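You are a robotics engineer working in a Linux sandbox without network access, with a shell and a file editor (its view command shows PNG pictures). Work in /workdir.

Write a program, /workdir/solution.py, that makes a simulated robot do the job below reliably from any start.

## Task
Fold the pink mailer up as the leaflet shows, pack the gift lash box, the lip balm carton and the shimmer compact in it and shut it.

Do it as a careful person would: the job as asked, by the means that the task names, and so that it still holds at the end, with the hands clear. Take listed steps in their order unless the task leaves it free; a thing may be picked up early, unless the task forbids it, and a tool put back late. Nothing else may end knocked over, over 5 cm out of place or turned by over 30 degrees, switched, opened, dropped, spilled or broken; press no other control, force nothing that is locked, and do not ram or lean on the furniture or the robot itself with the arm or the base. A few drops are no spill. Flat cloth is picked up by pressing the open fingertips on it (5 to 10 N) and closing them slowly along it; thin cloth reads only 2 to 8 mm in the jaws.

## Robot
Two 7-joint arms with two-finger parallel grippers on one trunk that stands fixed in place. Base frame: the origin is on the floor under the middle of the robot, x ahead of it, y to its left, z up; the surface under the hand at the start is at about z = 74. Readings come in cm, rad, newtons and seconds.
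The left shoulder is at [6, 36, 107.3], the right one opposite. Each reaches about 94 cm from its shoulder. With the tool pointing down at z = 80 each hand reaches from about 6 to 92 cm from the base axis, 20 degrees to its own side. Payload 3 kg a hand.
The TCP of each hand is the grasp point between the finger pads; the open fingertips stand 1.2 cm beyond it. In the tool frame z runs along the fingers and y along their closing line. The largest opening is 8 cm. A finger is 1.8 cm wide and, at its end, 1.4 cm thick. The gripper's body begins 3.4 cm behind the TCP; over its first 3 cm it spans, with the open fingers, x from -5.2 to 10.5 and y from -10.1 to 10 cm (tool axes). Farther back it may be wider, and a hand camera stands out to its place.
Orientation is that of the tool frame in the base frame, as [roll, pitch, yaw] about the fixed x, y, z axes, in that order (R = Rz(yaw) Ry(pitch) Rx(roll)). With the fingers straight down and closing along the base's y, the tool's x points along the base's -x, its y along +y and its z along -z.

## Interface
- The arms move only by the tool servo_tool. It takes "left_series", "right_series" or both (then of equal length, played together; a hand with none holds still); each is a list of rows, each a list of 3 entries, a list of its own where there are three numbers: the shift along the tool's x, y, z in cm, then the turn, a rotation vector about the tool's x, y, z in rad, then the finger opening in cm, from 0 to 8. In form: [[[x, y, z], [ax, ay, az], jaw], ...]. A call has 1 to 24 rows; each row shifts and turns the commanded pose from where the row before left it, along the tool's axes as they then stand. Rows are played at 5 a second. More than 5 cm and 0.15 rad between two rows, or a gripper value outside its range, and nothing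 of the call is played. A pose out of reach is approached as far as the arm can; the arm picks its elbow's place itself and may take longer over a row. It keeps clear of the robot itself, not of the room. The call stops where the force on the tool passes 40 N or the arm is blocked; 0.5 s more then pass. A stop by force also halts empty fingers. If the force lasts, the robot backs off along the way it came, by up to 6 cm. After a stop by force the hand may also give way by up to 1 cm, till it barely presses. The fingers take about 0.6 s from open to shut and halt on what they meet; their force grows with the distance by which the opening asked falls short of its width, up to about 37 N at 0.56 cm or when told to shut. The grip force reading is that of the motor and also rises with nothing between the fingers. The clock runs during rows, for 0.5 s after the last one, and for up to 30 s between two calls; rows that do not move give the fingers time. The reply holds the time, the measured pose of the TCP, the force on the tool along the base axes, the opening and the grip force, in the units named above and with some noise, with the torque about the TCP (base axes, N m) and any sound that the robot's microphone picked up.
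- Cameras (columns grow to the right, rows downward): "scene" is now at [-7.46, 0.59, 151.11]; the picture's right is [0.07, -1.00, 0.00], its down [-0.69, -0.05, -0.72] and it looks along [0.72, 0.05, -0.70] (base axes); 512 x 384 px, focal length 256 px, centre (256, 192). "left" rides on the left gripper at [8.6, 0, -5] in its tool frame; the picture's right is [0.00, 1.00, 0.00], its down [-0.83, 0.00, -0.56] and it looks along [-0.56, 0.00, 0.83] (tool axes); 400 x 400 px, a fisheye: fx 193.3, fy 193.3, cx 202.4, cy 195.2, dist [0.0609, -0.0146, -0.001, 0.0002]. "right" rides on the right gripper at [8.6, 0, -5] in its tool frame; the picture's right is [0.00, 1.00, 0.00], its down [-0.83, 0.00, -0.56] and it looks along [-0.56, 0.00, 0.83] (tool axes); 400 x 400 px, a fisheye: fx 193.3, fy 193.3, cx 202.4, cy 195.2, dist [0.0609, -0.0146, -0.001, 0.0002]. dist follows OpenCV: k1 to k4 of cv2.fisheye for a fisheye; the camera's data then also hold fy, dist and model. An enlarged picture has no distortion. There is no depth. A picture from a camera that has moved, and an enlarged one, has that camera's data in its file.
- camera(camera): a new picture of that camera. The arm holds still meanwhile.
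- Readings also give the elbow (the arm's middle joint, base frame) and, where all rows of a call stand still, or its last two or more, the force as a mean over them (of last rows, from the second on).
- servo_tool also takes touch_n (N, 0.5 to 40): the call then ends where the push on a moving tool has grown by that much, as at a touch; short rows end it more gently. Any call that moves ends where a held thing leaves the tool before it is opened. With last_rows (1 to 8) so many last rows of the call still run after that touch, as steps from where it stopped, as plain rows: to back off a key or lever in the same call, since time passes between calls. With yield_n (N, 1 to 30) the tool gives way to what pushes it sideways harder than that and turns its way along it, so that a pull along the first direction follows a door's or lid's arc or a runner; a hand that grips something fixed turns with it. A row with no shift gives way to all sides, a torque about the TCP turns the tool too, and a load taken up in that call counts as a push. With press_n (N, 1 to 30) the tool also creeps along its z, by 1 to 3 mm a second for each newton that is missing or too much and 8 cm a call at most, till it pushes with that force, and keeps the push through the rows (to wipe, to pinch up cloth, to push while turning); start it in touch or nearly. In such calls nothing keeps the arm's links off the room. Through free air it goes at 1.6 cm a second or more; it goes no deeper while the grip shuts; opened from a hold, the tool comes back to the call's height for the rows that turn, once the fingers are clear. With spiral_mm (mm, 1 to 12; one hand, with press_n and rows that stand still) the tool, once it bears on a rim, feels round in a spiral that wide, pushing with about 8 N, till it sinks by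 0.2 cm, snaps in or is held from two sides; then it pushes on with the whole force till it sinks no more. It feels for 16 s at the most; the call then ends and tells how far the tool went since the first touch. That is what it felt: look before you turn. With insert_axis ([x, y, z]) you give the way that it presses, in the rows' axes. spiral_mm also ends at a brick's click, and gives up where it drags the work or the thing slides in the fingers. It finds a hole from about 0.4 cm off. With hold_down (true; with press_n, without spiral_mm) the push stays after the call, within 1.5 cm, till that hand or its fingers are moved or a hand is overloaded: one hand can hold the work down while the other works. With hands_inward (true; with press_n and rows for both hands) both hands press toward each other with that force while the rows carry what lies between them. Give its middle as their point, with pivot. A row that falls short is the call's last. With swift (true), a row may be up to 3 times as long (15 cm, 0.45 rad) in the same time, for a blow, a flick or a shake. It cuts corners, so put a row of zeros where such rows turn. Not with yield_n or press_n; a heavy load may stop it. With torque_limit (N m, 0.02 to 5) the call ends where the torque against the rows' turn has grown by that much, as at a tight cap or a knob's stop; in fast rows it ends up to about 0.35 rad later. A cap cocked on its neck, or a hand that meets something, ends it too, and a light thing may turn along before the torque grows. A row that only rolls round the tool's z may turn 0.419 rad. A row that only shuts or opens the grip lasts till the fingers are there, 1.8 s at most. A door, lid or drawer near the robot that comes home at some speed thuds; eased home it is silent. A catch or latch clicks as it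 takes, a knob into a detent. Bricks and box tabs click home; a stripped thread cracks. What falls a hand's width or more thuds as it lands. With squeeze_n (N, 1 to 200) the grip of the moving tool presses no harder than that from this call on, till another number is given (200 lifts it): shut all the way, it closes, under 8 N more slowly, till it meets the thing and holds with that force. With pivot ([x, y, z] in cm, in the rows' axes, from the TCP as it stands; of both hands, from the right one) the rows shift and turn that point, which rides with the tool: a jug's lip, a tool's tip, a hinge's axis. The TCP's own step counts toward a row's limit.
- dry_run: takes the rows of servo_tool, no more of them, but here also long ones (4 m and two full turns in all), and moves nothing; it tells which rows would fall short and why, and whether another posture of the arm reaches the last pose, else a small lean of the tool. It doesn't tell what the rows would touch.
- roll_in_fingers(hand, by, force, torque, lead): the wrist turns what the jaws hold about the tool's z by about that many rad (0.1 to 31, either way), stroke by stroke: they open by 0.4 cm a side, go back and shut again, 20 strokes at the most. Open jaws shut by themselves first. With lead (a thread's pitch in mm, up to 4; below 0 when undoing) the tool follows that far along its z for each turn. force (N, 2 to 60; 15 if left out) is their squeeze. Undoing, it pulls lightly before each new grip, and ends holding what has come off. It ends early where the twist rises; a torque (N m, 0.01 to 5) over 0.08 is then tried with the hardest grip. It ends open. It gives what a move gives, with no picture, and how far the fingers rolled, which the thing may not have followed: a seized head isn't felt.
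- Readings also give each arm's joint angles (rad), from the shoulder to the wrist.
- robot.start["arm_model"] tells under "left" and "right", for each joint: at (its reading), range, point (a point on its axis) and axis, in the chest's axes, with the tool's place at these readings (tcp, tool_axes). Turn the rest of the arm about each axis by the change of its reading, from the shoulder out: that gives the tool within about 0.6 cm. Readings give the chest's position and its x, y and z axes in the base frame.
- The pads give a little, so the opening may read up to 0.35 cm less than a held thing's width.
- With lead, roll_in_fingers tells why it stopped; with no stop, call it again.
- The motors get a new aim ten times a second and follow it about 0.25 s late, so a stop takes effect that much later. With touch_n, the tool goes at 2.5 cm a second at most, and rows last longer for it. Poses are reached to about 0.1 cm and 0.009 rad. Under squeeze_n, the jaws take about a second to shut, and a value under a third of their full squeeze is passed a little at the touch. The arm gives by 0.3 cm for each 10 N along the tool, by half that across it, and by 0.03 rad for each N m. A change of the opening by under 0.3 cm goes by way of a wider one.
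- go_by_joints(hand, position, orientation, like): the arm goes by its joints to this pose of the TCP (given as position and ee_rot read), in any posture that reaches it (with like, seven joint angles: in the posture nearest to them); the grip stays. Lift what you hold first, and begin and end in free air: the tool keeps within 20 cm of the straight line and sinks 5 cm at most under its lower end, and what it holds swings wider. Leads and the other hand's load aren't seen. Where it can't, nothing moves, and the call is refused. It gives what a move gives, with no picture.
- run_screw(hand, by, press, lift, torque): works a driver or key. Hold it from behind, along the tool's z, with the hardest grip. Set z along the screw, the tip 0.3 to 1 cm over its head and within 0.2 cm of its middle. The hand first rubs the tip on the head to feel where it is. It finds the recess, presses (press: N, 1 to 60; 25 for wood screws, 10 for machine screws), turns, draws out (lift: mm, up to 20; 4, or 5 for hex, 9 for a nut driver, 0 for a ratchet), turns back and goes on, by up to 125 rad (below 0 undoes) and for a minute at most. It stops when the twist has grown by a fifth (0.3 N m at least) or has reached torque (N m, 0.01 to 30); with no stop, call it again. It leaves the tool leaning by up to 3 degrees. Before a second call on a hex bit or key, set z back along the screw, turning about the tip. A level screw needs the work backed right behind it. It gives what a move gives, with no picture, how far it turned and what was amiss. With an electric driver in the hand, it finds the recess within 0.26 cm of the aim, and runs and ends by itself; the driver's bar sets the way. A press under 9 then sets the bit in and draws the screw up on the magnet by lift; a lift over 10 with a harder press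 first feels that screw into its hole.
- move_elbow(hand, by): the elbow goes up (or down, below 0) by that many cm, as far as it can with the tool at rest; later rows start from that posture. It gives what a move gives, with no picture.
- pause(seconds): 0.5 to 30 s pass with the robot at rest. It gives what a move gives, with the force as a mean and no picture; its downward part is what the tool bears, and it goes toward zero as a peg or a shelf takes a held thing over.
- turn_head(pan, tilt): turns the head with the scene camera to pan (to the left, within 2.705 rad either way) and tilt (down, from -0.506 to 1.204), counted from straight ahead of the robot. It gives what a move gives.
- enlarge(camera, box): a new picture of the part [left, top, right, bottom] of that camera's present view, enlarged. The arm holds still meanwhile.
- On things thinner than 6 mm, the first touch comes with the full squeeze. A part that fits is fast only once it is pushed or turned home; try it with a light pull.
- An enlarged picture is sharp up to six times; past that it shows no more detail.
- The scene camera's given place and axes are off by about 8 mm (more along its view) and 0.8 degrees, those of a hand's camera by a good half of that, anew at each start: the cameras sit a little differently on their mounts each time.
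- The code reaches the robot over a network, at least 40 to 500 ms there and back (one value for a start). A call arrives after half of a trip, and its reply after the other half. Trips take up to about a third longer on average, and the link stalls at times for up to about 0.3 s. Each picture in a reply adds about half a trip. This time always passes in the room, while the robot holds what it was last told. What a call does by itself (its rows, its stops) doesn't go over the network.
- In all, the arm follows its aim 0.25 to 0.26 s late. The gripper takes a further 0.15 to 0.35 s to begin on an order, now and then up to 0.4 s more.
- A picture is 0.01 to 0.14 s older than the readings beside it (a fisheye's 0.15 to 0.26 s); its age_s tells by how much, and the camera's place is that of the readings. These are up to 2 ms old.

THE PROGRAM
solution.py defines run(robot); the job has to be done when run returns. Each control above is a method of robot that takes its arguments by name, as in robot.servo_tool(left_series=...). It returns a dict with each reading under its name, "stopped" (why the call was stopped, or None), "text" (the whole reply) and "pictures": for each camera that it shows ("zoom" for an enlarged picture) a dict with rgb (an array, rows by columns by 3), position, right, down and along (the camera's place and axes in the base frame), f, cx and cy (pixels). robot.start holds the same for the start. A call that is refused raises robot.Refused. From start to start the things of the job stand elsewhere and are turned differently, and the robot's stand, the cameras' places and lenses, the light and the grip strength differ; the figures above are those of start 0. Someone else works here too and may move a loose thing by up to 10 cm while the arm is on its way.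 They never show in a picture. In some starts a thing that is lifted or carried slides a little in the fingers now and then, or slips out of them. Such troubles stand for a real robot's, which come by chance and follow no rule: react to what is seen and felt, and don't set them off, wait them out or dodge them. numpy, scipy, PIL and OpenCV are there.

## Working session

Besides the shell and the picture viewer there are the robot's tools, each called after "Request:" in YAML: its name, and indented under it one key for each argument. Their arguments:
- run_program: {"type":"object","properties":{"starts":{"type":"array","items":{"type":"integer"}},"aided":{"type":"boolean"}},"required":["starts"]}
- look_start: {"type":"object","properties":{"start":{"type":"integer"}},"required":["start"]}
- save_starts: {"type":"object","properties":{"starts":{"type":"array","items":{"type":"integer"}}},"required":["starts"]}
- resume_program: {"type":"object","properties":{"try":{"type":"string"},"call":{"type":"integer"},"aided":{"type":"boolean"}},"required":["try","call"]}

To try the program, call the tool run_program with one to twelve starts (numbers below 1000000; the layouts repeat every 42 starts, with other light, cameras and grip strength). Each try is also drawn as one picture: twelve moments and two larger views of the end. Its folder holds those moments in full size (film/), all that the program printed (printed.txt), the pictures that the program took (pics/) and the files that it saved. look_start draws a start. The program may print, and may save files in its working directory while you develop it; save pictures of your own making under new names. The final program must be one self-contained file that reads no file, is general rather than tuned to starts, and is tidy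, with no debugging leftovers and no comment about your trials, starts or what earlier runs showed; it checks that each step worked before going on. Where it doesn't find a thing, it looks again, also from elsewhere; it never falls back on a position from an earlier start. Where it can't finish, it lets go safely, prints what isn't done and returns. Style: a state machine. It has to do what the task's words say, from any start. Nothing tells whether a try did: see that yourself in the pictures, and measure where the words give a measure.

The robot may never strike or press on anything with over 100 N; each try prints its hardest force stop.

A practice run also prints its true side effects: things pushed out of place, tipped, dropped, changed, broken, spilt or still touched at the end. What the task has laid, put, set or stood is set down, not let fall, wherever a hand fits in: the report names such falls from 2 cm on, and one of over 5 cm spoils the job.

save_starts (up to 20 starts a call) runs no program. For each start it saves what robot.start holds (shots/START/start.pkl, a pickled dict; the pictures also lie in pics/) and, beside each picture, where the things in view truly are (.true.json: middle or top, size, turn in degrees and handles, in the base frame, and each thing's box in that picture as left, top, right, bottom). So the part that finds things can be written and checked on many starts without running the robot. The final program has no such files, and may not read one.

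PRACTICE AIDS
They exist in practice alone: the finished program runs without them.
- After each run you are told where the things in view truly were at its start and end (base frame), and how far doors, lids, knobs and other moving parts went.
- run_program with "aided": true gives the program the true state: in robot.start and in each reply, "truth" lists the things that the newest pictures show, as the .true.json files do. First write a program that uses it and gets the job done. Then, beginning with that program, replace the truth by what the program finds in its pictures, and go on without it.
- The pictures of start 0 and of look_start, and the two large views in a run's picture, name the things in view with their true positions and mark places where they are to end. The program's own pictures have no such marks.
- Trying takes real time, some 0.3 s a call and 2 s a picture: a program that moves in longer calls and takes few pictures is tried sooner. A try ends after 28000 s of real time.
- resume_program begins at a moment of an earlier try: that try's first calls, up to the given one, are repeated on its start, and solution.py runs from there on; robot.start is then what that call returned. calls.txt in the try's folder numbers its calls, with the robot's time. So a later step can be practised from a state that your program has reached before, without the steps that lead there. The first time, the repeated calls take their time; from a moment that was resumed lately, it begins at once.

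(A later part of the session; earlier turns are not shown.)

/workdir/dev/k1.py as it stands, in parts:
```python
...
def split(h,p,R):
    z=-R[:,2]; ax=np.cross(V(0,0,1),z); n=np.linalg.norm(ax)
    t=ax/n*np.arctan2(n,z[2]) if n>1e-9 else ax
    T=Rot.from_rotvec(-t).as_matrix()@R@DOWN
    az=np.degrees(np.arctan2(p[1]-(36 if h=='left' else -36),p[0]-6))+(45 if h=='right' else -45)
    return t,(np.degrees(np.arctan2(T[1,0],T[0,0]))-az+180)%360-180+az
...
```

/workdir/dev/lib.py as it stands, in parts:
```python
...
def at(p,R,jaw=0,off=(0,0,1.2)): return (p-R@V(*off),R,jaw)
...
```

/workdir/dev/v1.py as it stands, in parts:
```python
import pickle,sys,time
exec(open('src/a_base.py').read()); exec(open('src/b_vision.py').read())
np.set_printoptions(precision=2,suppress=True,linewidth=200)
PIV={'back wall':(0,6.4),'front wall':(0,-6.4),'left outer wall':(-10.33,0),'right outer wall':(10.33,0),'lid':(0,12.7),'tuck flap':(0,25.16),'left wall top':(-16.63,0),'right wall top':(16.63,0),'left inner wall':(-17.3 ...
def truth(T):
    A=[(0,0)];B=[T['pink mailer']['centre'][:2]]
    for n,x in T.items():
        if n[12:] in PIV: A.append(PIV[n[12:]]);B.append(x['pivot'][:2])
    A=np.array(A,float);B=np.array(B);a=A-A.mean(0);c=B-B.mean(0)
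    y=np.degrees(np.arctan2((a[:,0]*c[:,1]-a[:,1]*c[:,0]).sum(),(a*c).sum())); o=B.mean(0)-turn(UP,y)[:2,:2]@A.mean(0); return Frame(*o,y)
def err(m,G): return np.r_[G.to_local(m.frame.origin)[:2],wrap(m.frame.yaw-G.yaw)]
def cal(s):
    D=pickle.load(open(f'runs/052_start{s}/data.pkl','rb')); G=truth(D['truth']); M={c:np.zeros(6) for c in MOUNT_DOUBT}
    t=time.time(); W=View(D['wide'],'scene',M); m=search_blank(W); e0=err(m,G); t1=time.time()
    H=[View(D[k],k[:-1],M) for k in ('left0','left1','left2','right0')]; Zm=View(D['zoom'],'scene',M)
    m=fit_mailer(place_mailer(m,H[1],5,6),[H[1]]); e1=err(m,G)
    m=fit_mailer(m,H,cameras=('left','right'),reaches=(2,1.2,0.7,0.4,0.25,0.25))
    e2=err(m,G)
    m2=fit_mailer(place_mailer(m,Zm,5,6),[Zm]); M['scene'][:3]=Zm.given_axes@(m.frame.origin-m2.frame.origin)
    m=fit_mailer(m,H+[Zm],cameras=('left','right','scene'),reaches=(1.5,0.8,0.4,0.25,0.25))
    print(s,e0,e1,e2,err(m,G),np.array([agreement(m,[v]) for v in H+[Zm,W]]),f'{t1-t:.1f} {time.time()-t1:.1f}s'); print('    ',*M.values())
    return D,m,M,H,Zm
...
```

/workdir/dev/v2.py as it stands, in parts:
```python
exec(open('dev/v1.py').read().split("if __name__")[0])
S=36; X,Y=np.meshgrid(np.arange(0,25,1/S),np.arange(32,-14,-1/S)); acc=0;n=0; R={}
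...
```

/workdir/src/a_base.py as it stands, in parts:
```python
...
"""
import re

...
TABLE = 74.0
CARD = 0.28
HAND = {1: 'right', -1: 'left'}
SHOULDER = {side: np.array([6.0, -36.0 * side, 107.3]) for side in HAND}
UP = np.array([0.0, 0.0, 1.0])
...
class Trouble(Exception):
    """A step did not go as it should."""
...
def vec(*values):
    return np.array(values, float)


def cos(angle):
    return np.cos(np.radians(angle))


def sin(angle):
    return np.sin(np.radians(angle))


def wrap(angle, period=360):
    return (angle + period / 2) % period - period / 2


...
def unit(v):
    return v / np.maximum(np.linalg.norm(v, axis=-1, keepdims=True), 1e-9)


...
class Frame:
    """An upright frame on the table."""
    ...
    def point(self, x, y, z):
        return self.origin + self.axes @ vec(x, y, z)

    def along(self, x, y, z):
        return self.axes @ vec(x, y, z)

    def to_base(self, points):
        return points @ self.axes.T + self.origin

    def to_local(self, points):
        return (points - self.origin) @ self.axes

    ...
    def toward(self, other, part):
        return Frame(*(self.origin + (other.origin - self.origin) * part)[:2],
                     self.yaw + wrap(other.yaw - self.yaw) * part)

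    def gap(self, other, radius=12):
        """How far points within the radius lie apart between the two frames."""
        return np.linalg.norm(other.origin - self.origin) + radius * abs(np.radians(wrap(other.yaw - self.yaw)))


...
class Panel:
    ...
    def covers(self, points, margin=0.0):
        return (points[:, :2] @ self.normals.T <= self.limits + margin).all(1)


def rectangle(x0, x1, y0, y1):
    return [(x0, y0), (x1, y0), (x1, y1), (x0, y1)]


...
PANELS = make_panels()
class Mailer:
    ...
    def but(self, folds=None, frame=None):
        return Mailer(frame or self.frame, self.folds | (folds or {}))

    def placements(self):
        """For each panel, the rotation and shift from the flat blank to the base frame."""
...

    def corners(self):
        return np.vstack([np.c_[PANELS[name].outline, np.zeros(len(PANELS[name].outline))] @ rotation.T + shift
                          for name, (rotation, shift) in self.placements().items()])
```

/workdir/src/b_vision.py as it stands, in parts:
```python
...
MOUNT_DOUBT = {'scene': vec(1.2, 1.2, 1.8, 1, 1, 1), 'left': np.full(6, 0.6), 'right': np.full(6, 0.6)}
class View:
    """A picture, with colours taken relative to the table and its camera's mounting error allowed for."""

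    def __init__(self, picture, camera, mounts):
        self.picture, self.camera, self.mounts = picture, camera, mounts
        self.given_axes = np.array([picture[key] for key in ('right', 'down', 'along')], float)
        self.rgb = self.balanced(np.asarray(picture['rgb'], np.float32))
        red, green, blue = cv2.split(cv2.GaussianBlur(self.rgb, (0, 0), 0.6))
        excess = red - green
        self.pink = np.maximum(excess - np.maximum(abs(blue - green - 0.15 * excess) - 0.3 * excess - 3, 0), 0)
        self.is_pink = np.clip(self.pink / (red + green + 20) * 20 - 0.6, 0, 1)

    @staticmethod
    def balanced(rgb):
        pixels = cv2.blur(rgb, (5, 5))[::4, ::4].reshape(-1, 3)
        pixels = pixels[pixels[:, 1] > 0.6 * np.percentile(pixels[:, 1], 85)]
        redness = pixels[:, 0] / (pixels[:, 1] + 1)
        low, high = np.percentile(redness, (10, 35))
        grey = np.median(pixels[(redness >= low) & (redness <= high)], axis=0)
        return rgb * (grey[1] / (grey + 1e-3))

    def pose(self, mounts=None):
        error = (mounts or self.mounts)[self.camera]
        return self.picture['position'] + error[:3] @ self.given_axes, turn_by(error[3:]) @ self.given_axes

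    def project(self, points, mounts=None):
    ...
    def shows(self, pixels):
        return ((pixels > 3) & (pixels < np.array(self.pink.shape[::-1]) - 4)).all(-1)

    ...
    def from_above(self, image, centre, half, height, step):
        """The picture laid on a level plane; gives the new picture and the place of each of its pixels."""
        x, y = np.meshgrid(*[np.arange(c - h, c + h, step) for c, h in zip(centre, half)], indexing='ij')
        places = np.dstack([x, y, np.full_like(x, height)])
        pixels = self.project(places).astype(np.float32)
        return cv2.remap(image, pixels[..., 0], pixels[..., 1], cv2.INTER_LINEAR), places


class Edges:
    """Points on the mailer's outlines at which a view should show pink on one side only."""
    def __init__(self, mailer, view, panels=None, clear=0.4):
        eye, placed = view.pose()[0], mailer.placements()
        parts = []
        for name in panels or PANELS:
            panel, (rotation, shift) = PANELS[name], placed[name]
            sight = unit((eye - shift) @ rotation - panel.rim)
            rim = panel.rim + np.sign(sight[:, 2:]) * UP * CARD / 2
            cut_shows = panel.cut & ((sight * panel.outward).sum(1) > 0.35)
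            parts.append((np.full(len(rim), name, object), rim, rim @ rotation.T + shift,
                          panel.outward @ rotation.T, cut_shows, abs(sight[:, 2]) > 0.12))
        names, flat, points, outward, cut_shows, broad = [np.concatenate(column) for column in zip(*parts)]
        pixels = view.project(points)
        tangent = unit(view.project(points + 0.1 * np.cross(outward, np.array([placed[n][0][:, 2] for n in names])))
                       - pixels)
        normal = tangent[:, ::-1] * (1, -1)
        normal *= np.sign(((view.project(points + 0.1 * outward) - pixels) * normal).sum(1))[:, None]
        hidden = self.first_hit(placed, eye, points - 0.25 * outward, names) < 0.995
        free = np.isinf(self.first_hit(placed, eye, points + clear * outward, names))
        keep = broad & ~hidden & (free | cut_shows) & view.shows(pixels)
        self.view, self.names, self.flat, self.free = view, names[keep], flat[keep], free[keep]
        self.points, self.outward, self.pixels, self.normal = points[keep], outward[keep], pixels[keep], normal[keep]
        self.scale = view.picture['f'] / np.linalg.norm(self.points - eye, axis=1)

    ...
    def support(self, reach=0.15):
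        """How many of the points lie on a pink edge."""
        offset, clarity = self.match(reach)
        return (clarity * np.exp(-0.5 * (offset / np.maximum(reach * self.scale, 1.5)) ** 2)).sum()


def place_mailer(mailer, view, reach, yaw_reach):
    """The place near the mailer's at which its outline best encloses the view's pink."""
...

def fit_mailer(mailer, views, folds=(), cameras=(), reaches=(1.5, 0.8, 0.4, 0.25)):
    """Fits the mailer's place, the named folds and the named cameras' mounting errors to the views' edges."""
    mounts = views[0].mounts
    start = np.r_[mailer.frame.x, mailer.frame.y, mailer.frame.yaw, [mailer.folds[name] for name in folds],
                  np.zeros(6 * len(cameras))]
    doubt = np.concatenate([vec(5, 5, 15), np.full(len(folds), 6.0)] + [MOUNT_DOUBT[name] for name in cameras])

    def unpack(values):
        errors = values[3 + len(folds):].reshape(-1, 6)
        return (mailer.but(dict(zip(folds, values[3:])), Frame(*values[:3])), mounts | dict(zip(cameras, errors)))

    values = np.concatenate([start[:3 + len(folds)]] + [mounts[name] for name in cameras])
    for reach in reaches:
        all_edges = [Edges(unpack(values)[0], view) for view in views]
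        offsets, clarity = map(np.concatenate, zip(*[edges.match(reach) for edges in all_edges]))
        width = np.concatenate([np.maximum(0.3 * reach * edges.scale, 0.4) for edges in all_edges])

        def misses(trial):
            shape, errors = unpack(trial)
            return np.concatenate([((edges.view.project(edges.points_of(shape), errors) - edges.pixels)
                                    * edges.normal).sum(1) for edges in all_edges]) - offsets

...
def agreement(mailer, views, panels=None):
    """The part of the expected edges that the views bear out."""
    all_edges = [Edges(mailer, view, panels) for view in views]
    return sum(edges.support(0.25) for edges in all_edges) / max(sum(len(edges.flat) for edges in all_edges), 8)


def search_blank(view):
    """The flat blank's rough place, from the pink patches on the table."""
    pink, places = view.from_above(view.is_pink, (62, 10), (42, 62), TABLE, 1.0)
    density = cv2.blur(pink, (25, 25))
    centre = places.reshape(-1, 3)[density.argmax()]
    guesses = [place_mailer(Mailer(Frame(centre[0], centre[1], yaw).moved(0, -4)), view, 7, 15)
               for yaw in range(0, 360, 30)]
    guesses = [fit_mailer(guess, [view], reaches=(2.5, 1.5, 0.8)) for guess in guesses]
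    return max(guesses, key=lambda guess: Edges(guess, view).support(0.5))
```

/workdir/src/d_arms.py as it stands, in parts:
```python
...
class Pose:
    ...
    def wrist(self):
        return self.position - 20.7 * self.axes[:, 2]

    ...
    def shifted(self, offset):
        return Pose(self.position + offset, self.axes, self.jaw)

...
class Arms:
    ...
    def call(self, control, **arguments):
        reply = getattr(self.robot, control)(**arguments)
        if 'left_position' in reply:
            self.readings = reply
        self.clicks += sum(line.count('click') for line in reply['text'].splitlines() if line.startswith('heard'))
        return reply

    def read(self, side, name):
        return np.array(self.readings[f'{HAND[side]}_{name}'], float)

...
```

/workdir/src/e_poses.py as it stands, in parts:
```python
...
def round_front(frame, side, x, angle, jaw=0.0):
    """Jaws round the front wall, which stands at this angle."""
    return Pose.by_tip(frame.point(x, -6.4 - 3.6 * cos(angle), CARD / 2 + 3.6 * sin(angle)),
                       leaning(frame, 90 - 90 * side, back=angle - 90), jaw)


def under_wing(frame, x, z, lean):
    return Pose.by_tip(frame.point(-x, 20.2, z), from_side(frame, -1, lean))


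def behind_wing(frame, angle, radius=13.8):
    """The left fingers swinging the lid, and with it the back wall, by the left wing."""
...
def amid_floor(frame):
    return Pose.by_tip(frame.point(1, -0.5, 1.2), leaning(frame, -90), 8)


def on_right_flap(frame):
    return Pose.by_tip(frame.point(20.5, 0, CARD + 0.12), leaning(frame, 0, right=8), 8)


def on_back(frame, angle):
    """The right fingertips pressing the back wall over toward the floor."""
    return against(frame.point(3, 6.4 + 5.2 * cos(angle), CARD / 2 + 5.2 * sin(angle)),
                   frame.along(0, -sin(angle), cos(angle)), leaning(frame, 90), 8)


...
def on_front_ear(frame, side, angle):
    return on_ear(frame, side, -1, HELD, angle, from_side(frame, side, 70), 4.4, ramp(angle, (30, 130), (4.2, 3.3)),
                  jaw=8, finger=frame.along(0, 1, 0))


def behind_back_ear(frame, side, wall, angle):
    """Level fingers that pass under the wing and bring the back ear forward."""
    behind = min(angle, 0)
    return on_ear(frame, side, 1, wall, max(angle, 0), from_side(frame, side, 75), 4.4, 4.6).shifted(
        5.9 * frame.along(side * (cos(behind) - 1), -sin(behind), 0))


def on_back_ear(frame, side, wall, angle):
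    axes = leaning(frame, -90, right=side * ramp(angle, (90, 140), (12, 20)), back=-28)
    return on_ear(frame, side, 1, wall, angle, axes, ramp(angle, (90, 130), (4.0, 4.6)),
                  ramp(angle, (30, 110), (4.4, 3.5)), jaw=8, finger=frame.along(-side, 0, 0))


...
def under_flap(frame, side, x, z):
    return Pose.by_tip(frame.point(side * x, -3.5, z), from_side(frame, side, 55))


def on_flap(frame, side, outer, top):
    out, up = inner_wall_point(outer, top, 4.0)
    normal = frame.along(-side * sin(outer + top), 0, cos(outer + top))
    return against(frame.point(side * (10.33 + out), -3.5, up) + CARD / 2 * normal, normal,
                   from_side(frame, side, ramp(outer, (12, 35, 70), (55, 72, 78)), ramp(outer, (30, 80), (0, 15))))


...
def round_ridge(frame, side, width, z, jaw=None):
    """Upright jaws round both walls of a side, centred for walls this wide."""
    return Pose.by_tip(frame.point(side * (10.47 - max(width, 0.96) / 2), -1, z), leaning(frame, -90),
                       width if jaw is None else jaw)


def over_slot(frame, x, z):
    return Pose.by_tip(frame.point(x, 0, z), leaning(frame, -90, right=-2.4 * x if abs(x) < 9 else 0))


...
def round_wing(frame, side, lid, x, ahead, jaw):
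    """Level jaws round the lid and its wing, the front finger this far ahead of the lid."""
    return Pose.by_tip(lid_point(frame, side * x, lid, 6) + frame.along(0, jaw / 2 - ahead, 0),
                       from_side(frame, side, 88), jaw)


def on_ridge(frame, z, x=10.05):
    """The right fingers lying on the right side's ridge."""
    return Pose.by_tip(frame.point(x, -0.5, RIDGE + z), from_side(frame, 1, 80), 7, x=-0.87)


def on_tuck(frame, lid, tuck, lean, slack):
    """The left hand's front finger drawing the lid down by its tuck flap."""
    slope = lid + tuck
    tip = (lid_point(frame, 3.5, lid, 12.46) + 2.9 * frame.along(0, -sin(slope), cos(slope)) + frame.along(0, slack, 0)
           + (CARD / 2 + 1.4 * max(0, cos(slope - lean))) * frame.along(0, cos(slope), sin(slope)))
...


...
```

```bash
cd /workdir && python3 - <<'E'
p='src/a_base.py'; s=open(p).read()
old=s[s.index("    def corners(self):"):]
s=s.replace(old,'''    def outlines(self):
        return [np.c_[PANELS[name].outline, np.zeros(len(PANELS[name].outline))] @ rotation.T + shift
                for name, (rotation, shift) in self.placements().items()]


def family(name):
    """A panel and all that hang on it."""
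    return [name] + [member for child, panel in PANELS.items() if panel.parent == name for member in family(child)]

''')
open(p,'w').write(s)

p='src/b_vision.py'; s=open(p).read()
s=s.replace('''    def __init__(self, picture, camera, mounts):
        self.picture, self.camera, self.mounts = picture, camera, mounts
''','''    def __init__(self, picture, camera, mounts, arms):
        self.picture, self.camera, self.mounts = picture, camera, mounts
        self.arms = arms[np.linalg.norm(arms[:, :3] - picture['position'], axis=1) > 4]
''')
s=s.replace('''    @staticmethod
    def sample(image, pixels):''','''    def behind_arms(self, points):
        eye = self.pose()[0]
        lines, centres = points - eye, self.arms[:, :3] - eye
        part = np.clip(lines @ centres.T / (lines ** 2).sum(1)[:, None], 0, 1)
        return (np.linalg.norm(part[..., None] * lines[:, None] - centres, axis=2) < self.arms[:, 3] + 0.3).any(1)

    @staticmethod
    def sample(image, pixels):''')
s=s.replace("keep = broad & ~hidden & (free | cut_shows) & view.shows(pixels)","keep = broad & ~hidden & (free | cut_shows) & view.shows(pixels) & ~view.behind_arms(points)")
s=s.replace('''def fit_mailer(mailer, views, folds=(), cameras=(), reaches=(1.5, 0.8, 0.4, 0.25)):''','''def fit_mailer(mailer, views, folds=(), cameras=(), reaches=(1.5, 0.8, 0.4, 0.25), panels=None):''')
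s=s.replace("all_edges = [Edges(unpack(values)[0], view) for view in views]","all_edges = [Edges(unpack(values)[0], view, panels) for view in views]")
s=s.replace('''def search_blank(view):''','''def likeliest(mailer, views, choices):
    """The mailer with that one of the sets of folds which the views bear out best."""
    panels = list(dict.fromkeys(member for name in choices[0] for member in family(name)))

    def score(folds):
        all_edges = [Edges(mailer.but(folds), view, panels) for view in views]
        return sum(edges.support(0.35) - 0.3 * len(edges.flat) for edges in all_edges)

    return mailer.but(max(choices, key=score))


def search_blank(view):''')
s=s.rstrip()+'''


class Eyes:
    """The three cameras, and their mounting errors as far as these are known."""

    def __init__(self, arms):
        self.arms, self.overview = arms, None
        self.mounts = {camera: np.zeros(6) for camera in MOUNT_DOUBT}

    def view(self, camera):
        return View(self.arms.call('camera', camera=camera)['pictures'][camera], camera, self.mounts, self.arms.balls())

    def turn_head(self, pan, tilt):
        self.arms.call('turn_head', pan=pan, tilt=tilt)
        self.overview = self.view('scene')

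    def zoom(self, point, half):
        """An enlarged picture from the head, reaching this far to both sides of the point."""
        eye, axes = self.overview.pose()
        size = vec(*self.overview.pink.shape[::-1])
        reach = np.minimum(self.overview.picture['f'] * half / ((point - eye) @ axes[2]) * vec(1, 0.75), size / 2)
        middle = np.clip(self.overview.project(point), reach, size - reach)
        reply = self.arms.call('enlarge', camera='scene', box=[*(middle - reach).tolist(), *(middle + reach).tolist()])
        return View(reply['pictures']['zoom'], 'scene', self.mounts, self.arms.balls())

    def round_mailer(self, mailer):
        """A view of the mailer from each camera, the head's first."""
        corners = np.vstack(mailer.outlines())
        middle = (corners.min(0) + corners.max(0)) / 2
        half = np.linalg.norm(corners - middle, axis=1).max() + 7
        return [self.zoom(middle, half)] + [self.view(hand) for hand in HAND.values()]

    def calibrate(self, mailer, hand_views, head_view):
        """Finds the cameras' mounting errors from several views of the flat blank; gives the blank's place."""
        mailer = fit_mailer(place_mailer(mailer, hand_views[0], 8, 12), hand_views[:1])
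        mailer = fit_mailer(mailer, hand_views, cameras=('left', 'right'), reaches=(2, 1.2, 0.7, 0.4, 0.25, 0.25))
        seen = fit_mailer(place_mailer(mailer, head_view, 5, 6), [head_view])
        self.mounts['scene'][:3] += head_view.given_axes @ (mailer.frame.origin - seen.frame.origin)
        return fit_mailer(mailer, hand_views + [head_view], cameras=tuple(MOUNT_DOUBT),
                          reaches=(1.5, 0.8, 0.4, 0.25, 0.25))


def follow_mailer(mailer, views, doubts, loose, cameras=()):
    """The mailer as the views show it. Each doubt lists sets of folds to choose among; loose folds are refined."""
    unsure = {member for choices in doubts for name in choices[0] for member in family(name)}
    sure = [name for name in PANELS if name not in unsure]
    best = -1.0, mailer
    for reach, yaw_reach in ((0, 0), (4, 12), (12, 36)):
        trial = place_mailer(mailer, views[0], reach, yaw_reach) if reach else mailer
        trial = fit_mailer(trial, views, reaches=(1.5, 0.8, 0.5), panels=sure)
        for choices in doubts:
            trial = likeliest(trial, views, choices)
        trial = fit_mailer(trial, views, loose, cameras, reaches=(0.8, 0.5, 0.3, 0.25))
        best = max(best, (agreement(trial, views), trial), key=lambda pair: pair[0])
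        if best[0] > 0.5:
            break
    if best[0] < 0.25:
        raise Trouble('the mailer is not seen where it should be')
    return best[1]
'''
open(p,'w').write(s)
E
cat > src/c_table.py <<'E'

# ---------------------------------------------------------------- the gifts and the table

BOARD = 0.6
TALL = 27.0


class Gift:
    """One of the things to pack: its colour, its outline (x across the jaws) and its place in the mailer."""

    HEIGHT = 1.6

    def __init__(self, name, colour, width, length, slot):
        self.name, self.colour, self.width, self.slot, self.round = name, colour, width, slot, length is None
        outline = ([(width / 2 * cos(a), width / 2 * sin(a)) for a in range(0, 360, 15)] if self.round
                   else rectangle(-width / 2, width / 2, -length / 2, length / 2))
        self.corners = np.array([(x, y, z) for x, y in outline for z in (0, self.HEIGHT)])
        self.area = cv2.contourArea(np.float32(outline))

    def mask(self, view):
        low, high, vivid = self.colour
        hue, saturation, value = cv2.split(cv2.cvtColor(cv2.GaussianBlur(view.rgb, (0, 0), 0.8), cv2.COLOR_RGB2HSV))
        return np.float32((hue > low) & (hue < high) & (saturation > vivid) & (value > 28))

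    def find(self, view, centre, half, base=TABLE + BOARD):
        """The frame of the gift, which lies about at this height; None if it is not seen."""
        step = 0.1 if max(half) < 20 else 0.25
        mask, places = view.from_above(self.mask(view), centre, half, base + self.HEIGHT, step)
        mask = cv2.morphologyEx(np.uint8(mask > 0.5), cv2.MORPH_OPEN, np.ones((round(0.2 / step) | 1,) * 2))
        mask = cv2.morphologyEx(mask, cv2.MORPH_CLOSE, np.ones((round(1.5 / step) | 1,) * 2))
        eye, found = view.pose()[0], []
        for contour in cv2.findContours(mask, cv2.RETR_EXTERNAL, cv2.CHAIN_APPROX_SIMPLE)[0]:
            hull = cv2.convexHull(contour)
            if 0.45 < cv2.contourArea(hull) * step ** 2 / self.area < 2.6:
                line = cv2.polylines(np.zeros_like(mask), [hull], True, 1)
                rim = places[line > 0, :2][::max(1, int(line.sum()) // 120)]
                found += [self.fit(rim, eye, base, yaw) for yaw in ((0,) if self.round else (0, 45, 90, 135))]
        frame, miss = min(found, key=lambda fit: fit[1], default=(None, np.inf))
        return frame if miss < 0.45 else None

    def fit(self, rim, eye, base, yaw):
        def misses(values):
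            corners = Frame(*values).to_base(self.corners) + (base - TABLE) * UP
            shadow = eye + (corners - eye) * (base + self.HEIGHT - eye[2]) / (corners[:, 2:] - eye[2])
            hull = shadow[cv2.convexHull(np.float32(shadow[:, :2]), returnPoints=False)[:, 0], :2]
            normals = unit((np.roll(hull, -1, axis=0) - hull)[:, ::-1] * (1, -1))
            return ((rim[:, None] - hull) * normals).sum(2).max(1) + 0.04

        result = least_squares(misses, [*rim.mean(0), yaw], loss='soft_l1', f_scale=0.1, x_scale=(1, 1, 15),
                               max_nfev=25)
        return Frame(*result.x), np.abs(result.fun).mean()

    def lies_in(self, frame, view):
        """Whether the view shows the gift inside the mailer."""
        mask, places = view.from_above(self.mask(view), frame.origin[:2], (12, 12), TABLE + CARD + self.HEIGHT, 0.2)
        inside = (abs(frame.to_local(places)[..., :2]) < (9.5, 6.5)).all(-1)
        return mask[inside].sum() * 0.2 ** 2 > 0.25 * self.area


GIFTS = [Gift('gift lash box', (245, 305, 0.3), 4.5, 8.5, -5.1),
         Gift('lip balm carton', (150, 200, 0.3), 4.5, 6.0, 5.1),
         Gift('shimmer compact', (24, 60, 0.42), 5.0, None, 0.0)]


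class Table:
    """The table's front edge and what stands on it: the gifts, the low board under them and the tall leaflet."""

    def __init__(self, view, mailer, gifts):
        self.gifts = gifts
        rgb, places = view.from_above(view.rgb, (64, 8), (44, 54), TABLE, 0.5)
        red, green, blue = cv2.split(cv2.GaussianBlur(rgb, (0, 0), 1.0))
        local = mailer.frame.to_local(places.reshape(-1, 3))
        blank = np.any([panel.covers(local, 0.8) for panel in PANELS.values()], axis=0).reshape(red.shape)
        tint = np.hypot(red - green, green - blue) / (green + 10)
        level = np.median(green[(tint < 0.04) & ~blank])
        bare = (tint < 0.055) & (green > 0.55 * level)
        top = (bare | blank)[:, abs(places[0, :, 1] - 15) < 40].mean(1) > 0.6
        self.edge = places[np.convolve(top, np.ones(8), 'valid').argmax(), 0, 0]
        taken = np.uint8(~bare & ~blank & (places[..., 0] > self.edge + 1.5))
        points = places[cv2.morphologyEx(taken, cv2.MORPH_OPEN, np.ones((3, 3))) > 0][::3]
        points = points[view.shows(view.project(points)) & ~view.behind_arms(points)]
        low = (points[:, 1] < -30) | (points[:, 0] < 68)
        for frame in gifts.values():
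            low |= np.linalg.norm(points - frame.origin, axis=1) < 12
        self.low, self.tall = points[low], points[~low]

    def obstacles(self):
        """For each height, the places that are taken up to it."""
        spots = [frame.to_base(np.linspace(first, second, 5)) for gift, frame in self.gifts.items()
                 for first, second in itertools.combinations(gift.corners[::6 if gift.round else 2], 2)]
        return {BOARD: self.low, BOARD + Gift.HEIGHT: np.vstack(spots or [self.low[:0]]), TALL: self.tall}
E
cat > src/f_plan.py <<'E'

# ---------------------------------------------------------------- finding room on the table

STRETCH = 75.5


class Footprint:
    """The room that the mailer and the hands at work on it take up, wherever on the table it is put."""

    CELL, HALF = 0.5, 80

    def __init__(self, mailer, poses, table):
        frame, self.obstacles, self.gaps = mailer.frame, table.obstacles(), {}
        self.wrists = [(side, frame.to_local(pose.wrist())) for side, pose in poses]
        balls = np.vstack([pose.balls() for _, pose in poses])
        for height in self.obstacles:
            taken, top = np.zeros([round(2 * self.HALF / self.CELL)] * 2, np.uint8), TABLE + height + 0.3
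            for outline in mailer.outlines():
                if outline[:, 2].min() < top:
                    cv2.fillConvexPoly(taken, self.cells(frame.to_local(outline)), 1)
            for ball in balls[balls[:, 2] - balls[:, 3] < top]:
                radius = np.sqrt(ball[3] ** 2 - max(ball[2] - top, 0) ** 2)
                cv2.circle(taken, self.cells(frame.to_local(ball[:3])).tolist(), round(radius / self.CELL), 1, -1)
            self.gaps[height] = self.CELL * (cv2.distanceTransform(1 - taken, cv2.DIST_L2, 3)
                                             - cv2.distanceTransform(taken, cv2.DIST_L2, 3))

    def cells(self, points):
        return np.int32(np.clip(points[..., :2] + self.HALF, 0, 2 * self.HALF - 1) / self.CELL + 0.5)

    def clearance(self, frame):
        cells = {height: self.cells(frame.to_local(points)) for height, points in self.obstacles.items()}
        return min(self.gaps[height][at[:, 1], at[:, 0]].min(initial=50) for height, at in cells.items())

    def stretch(self, frame):
        return max(np.linalg.norm(frame.to_base(wrist) - SHOULDER[side]) for side, wrist in self.wrists)

    def strain(self, frame):
        """Zero where the work has room and is within reach, and the larger the less that is so."""
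        return max(2.5 - self.clearance(frame), 0) ** 2 + max(self.stretch(frame) - STRETCH, 0) ** 2


def choose_place(mailer, poses, wish, table):
    """Where the mailer should stand, square to the robot and near the wished place, for work with these poses."""
    footprint = Footprint(mailer, poses, table)

    def cost(frame):
        return (2 * footprint.strain(frame) + 5 * max(table.edge + 9 - frame.x, 0) ** 2
                + 0.1 * (frame.x - wish[0]) ** 2 + 0.02 * (frame.y - wish[1]) ** 2 + 0.06 * wrap(frame.yaw + 90) ** 2)

    best = min((Frame(x, y, yaw) for x in range(40, 62) for y in range(8, 44) for yaw in (-98, -90, -82)), key=cost)
    return mailer.frame if cost(mailer.frame) < cost(best) + 1.2 else best


def plan_route(mailer, side, grasp, goal, table):
    """Frames through which one hand drags the mailer to its goal, round whatever stands on the table."""
    footprint, start = Footprint(mailer, [(side, grasp)], table), mailer.frame

    def route(via, spacing):
        return [first.toward(second, part) for first, second in ((start, via), (via, goal))
                for part in np.linspace(0, 1, int(first.gap(second, 20) / spacing) + 2)[1:]]

    def cost(via):
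        frames = route(via, 4.0)
        return 0.05 * (start.gap(via) + via.gap(goal)) + np.max(
            [footprint.strain(frame) + max(table.edge + 7.5 - frame.x, 0) ** 2 for frame in frames]) + sum(
            max(1 - footprint.clearance(frame), 0) for frame in frames)

    middle = start.toward(goal, 0.5)
    vias = [Frame(middle.x + x, middle.y + y, start.toward(goal, part).yaw)
            for x in range(-12, 13, 4) for y in range(-12, 13, 4) for part in (0, 0.5, 1)]
    return route(min(vias, key=cost), 2.0)


def back_wall_work(frame):
    return [(-1, under_wing(frame, 18, 1.2, 45)), (-1, under_wing(frame, 13, 1.2, 45)), (-1, behind_wing(frame, 32)),
            (-1, behind_wing(frame, 140)), (1, round_front(frame, 1, 3, 58)), (1, amid_floor(frame)),
            (1, on_right_flap(frame)), (1, on_back(frame, 158))]


def ear_work(frame, side):
    return [(-side, round_front(frame, -side, -6 * side, HELD))] + [(side, pose) for pose in (
        [on_front_ear(frame, side, angle).shifted(frame.along(side * out, 0, 0))
         for angle, out in ((-14, 4), (-14, 0), (72, 8), (158, 0))]
        + [behind_back_ear(frame, side, 90, angle).shifted(frame.along(side * out, 0, 0))
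           for angle, out in ((-60, 6), (-60, 0), (38, 6), (72, 0))] + [on_back_ear(frame, side, 90, 149)])]


def side_work(frame, side):
    return [(-side, round_front(frame, -side, -6 * side, HELD)), (side, under_flap(frame, side, 26.5, 1.6)),
            (side, under_flap(frame, side, 21.8, 1.6)), (side, round_ridge(frame, side, 1, 2))] + [
        (side, on_flap(frame, side, angle, 8)) for angle in (14, 25, 40)]


def lid_work(frame):
    return [(1, over_slot(frame, -5, 2.2)), (1, round_front(frame, 1, 5, HELD)), (1, on_ridge(frame, -0.5)),
            (1, round_wing(frame, 1, 0, 19, 3, 4)), (-1, on_tuck(frame, -4, 30, 0, 0))]
E
sed -i 's/^import re$/import itertools\nimport re/' src/a_base.py
cat > dev/v3.py <<'E'
import pickle,time
for f in ('a_base','b_vision','c_table','d_arms','e_poses','f_plan'): exec(open(f'src/{f}.py').read())
np.set_printoptions(precision=2,suppress=True,linewidth=200)
exec(open('dev/v1.py').read().split("np.set_printoptions(precision=2,suppress=True,linewidth=200)")[1].split('def cal')[0])
NO=np.zeros((0,4))
for s in (0,2,7,9,10,12,14,16):
    D=pickle.load(open(f'runs/052_start{s}/data.pkl','rb')); G=truth(D['truth']); E=Eyes(None); M=E.mounts
    W=View(D['wide'],'scene',M,NO); m=search_blank(W)
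    m=E.calibrate(m,[View(D[k],k[:-1],M,NO) for k in ('left1','left0','left2','right0')],View(D['zoom'],'scene',M,NO))
    def e(g,f,tr): x=tr[g.name]; return f and np.r_[f.origin[:2]-x['centre'][:2],0 if g.round else wrap(f.yaw-x['yaw'],180)]
    gifts={g:g.find(W,(60,-12),(34,46)) for g in GIFTS}
    print(s,err(m,G),*[e(g,f,D['truth']) for g,f in gifts.items()])
    print('   ',*[e(g,g.find(View(D[src+k],'right',M,NO),D[src+k+'T'][g.name]['centre'][:2],(14,14)),D[src+k+'T']) for g,src,k in ((GIFTS[0],GIFTS[0].name,'88'),(GIFTS[0],GIFTS[0].name,'80'),(GIFTS[1],GIFTS[0].name,'88'),(GIFTS[2],GIFTS[2].name,'88'),(GIFTS[2],GIFTS[2].name,'80'))])
    T=Table(W,m,{g:f for g,f in gifts.items() if f}); t=time.time()
    m1=m.but({'front':68}); g=choose_place(m1,back_wall_work(m.frame),(47,24),T); t1=time.time()-t
    side=1 if m.frame.yaw>-115 else -1
    r=plan_route(m1,side,round_front(m.frame,side,3*side,68),g,T); fp=Footprint(m1,[(side,round_front(m.frame,side,3*side,68))],T)
    fr=lambda f:f'({f.x:.0f},{f.y:.0f},{f.yaw:.0f})'
    m2=m.but({'front':88,'back':90},g); out=[]
    for mm,w,wish in((m1.but(frame=g),back_wall_work(g),(47,24)),(m2,ear_work(g,-1),(52,22)),(m2,ear_work(g,1)+side_work(g,1),(52,22)),(m2.but({'right outer':90,'right ridge':90,'right inner':90}),side_work(g,-1)+lid_work(g),(52,15))):
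        q=choose_place(mm,w,wish,T); f=Footprint(mm,w,T); out.append(f'{fr(q)} c{f.clearance(q):.1f} s{f.stretch(q):.0f}')
    print('    edge',T.edge,fr(m.frame),*out,'route',len(r),f'c{fp.clearance(m.frame):.1f}>{min(map(fp.clearance,r)):.1f} s{max(map(fp.stretch,r)):.0f} {t1:.1f}s {time.time()-t:.1f}s')
E
python3 dev/v3.py
```

```text
0 [ 0.08 -0.01  0.03] [0.24 0.03 3.19] [ 0.2  -0.01 -7.2 ] [0.04 0.05 0.  ]
    [0.06 0.08 0.24] [0.06 0.18 0.38] [0.09 0.11 0.38] [0.05 0.02 0.  ] [0.09 0.03 0.  ]
    edge 42.5 (69,25,-5) (52,24,-90) c4.9 s75 (52,24,-90) c4.9 s69 (52,26,-90) c2.6 s70 (52,15,-90) c3.3 s70 route 26 c4.3>2.4 s78 0.9s 7.0s
2 [ 0.1   0.09 -0.1 ] [ 0.16 -0.22  5.35] [ 0.15 -0.06  9.91] [-0.13 -0.11  0.  ]
    [-0.12 -0.14 -0.09] [-0.1  -0.08  0.12] [ 0.03 -0.06 -0.23] [ 0.08 -0.19  0.  ] [ 0.05 -0.19  0.  ]
    edge 37.5 (54,25,-91) (47,24,-90) c17.9 s72 (52,22,-90) c13.5 s68 (52,22,-90) c9.6 s68 (52,15,-90) c13.8 s70 route 5 c11.0>12.9 s67 1.0s 8.6s
7 [ 0.02 -0.06  0.08] [ 0.09 -0.12 -2.86] [ 0.01 -0.1  -5.64] [-0.06 -0.05  0.  ]
    [ 0.17 -0.06  0.14] [ 0.14 -0.08 -0.48] [-0.   -0.    1.81] [-0.22  0.12  0.  ] [-0.17  0.1   0.  ]
    edge 27.5 (52,6,-105) (47,24,-90) c4.8 s72 (52,22,-90) c9.6 s68 (52,22,-90) c8.5 s68 (52,15,-90) c12.4 s70 route 12 c1.0>1.4 s63 0.9s 6.1s
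9 [ 0.07 -0.02 -0.21] [ 0.08 -0.04 -2.69] [ 0.11  0.04 -3.94] [-0.06  0.02  0.  ]
    [0.16 0.2  1.3 ] [ 0.09  0.13 -0.38] None None [-0.02 -0.06  0.  ]
    edge 27.5 (59,-1,-12) (47,24,-90) c10.5 s72 (52,22,-90) c10.2 s68 (52,22,-90) c6.2 s68 (52,15,-90) c10.4 s70 route 28 c4.5>5.7 s63 1.2s 7.8s
10 [0.26 0.02 0.49] [ 0.39 -0.39 -0.11] [ 0.56 -0.41 -0.68] [ 0.32 -0.14  0.  ]
    None [ 0.23 -0.39  0.22] [ 0.53 -0.17 -0.23] [-0.34 -0.43  0.  ] [-0.4  -0.42  0.  ]
    edge 37.5 (54,11,-85) (47,24,-90) c11.5 s72 (52,22,-90) c17.7 s68 (52,22,-90) c8.3 s68 (52,15,-90) c19.8 s70 route 9 c5.7>6.7 s63 1.2s 7.6s
12 [ 0.    0.04 -0.22] [ 0.07 -0.05  3.94] [ 0.01 -0.11  6.38] [-0.25 -0.01  0.  ]
    [ 0.01  0.21 -0.95] [ 0.04  0.22 -0.58] [-0.02  0.08 -2.23] [-0.11 -0.02  0.  ] [-0.17 -0.01  0.  ]
    edge 27.5 (53,27,-149) (47,24,-90) c9.1 s72 (52,22,-90) c5.2 s68 (52,23,-90) c2.5 s69 (52,15,-90) c5.5 s70 route 14 c4.4>5.3 s41 1.2s 7.7s
14 [-0.05 -0.14  0.03] [-0.16 -0.02 -0.55] [-0.03 -0.13 -0.65] [-0.26  0.08  0.  ]
    [-0.15  0.09  0.47] [-0.16  0.19  0.34] [-0.08  0.09 -0.19] None [-0.05 -0.04  0.  ]
    edge 42.5 (56,10,-59) (52,24,-90) c11.5 s75 (52,24,-90) c21.5 s69 (52,24,-90) c14.3 s69 (52,15,-90) c20.9 s70 route 14 c9.6>10.9 s65 1.0s 7.3s
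16 [ 0.08 -0.17  0.15] [-0.01 -0.17  0.94] [-0.01 -0.2   0.34] [ 0.01 -0.13  0.  ]
    [ 0.01 -0.1   0.75] [-0.02 -0.14  0.52] [-0.02 -0.25  0.02] [-0.09 -0.16  0.  ] [-0.07 -0.16  0.  ]
    edge 22.5 (40,17,-67) (43,20,-90) c2.3 s67 (52,22,-90) c7.2 s68 (51,25,-90) c2.4 s69 (52,15,-90) c5.9 s70 route 8 c5.3>2.3 s58 1.5s 8.7s
```

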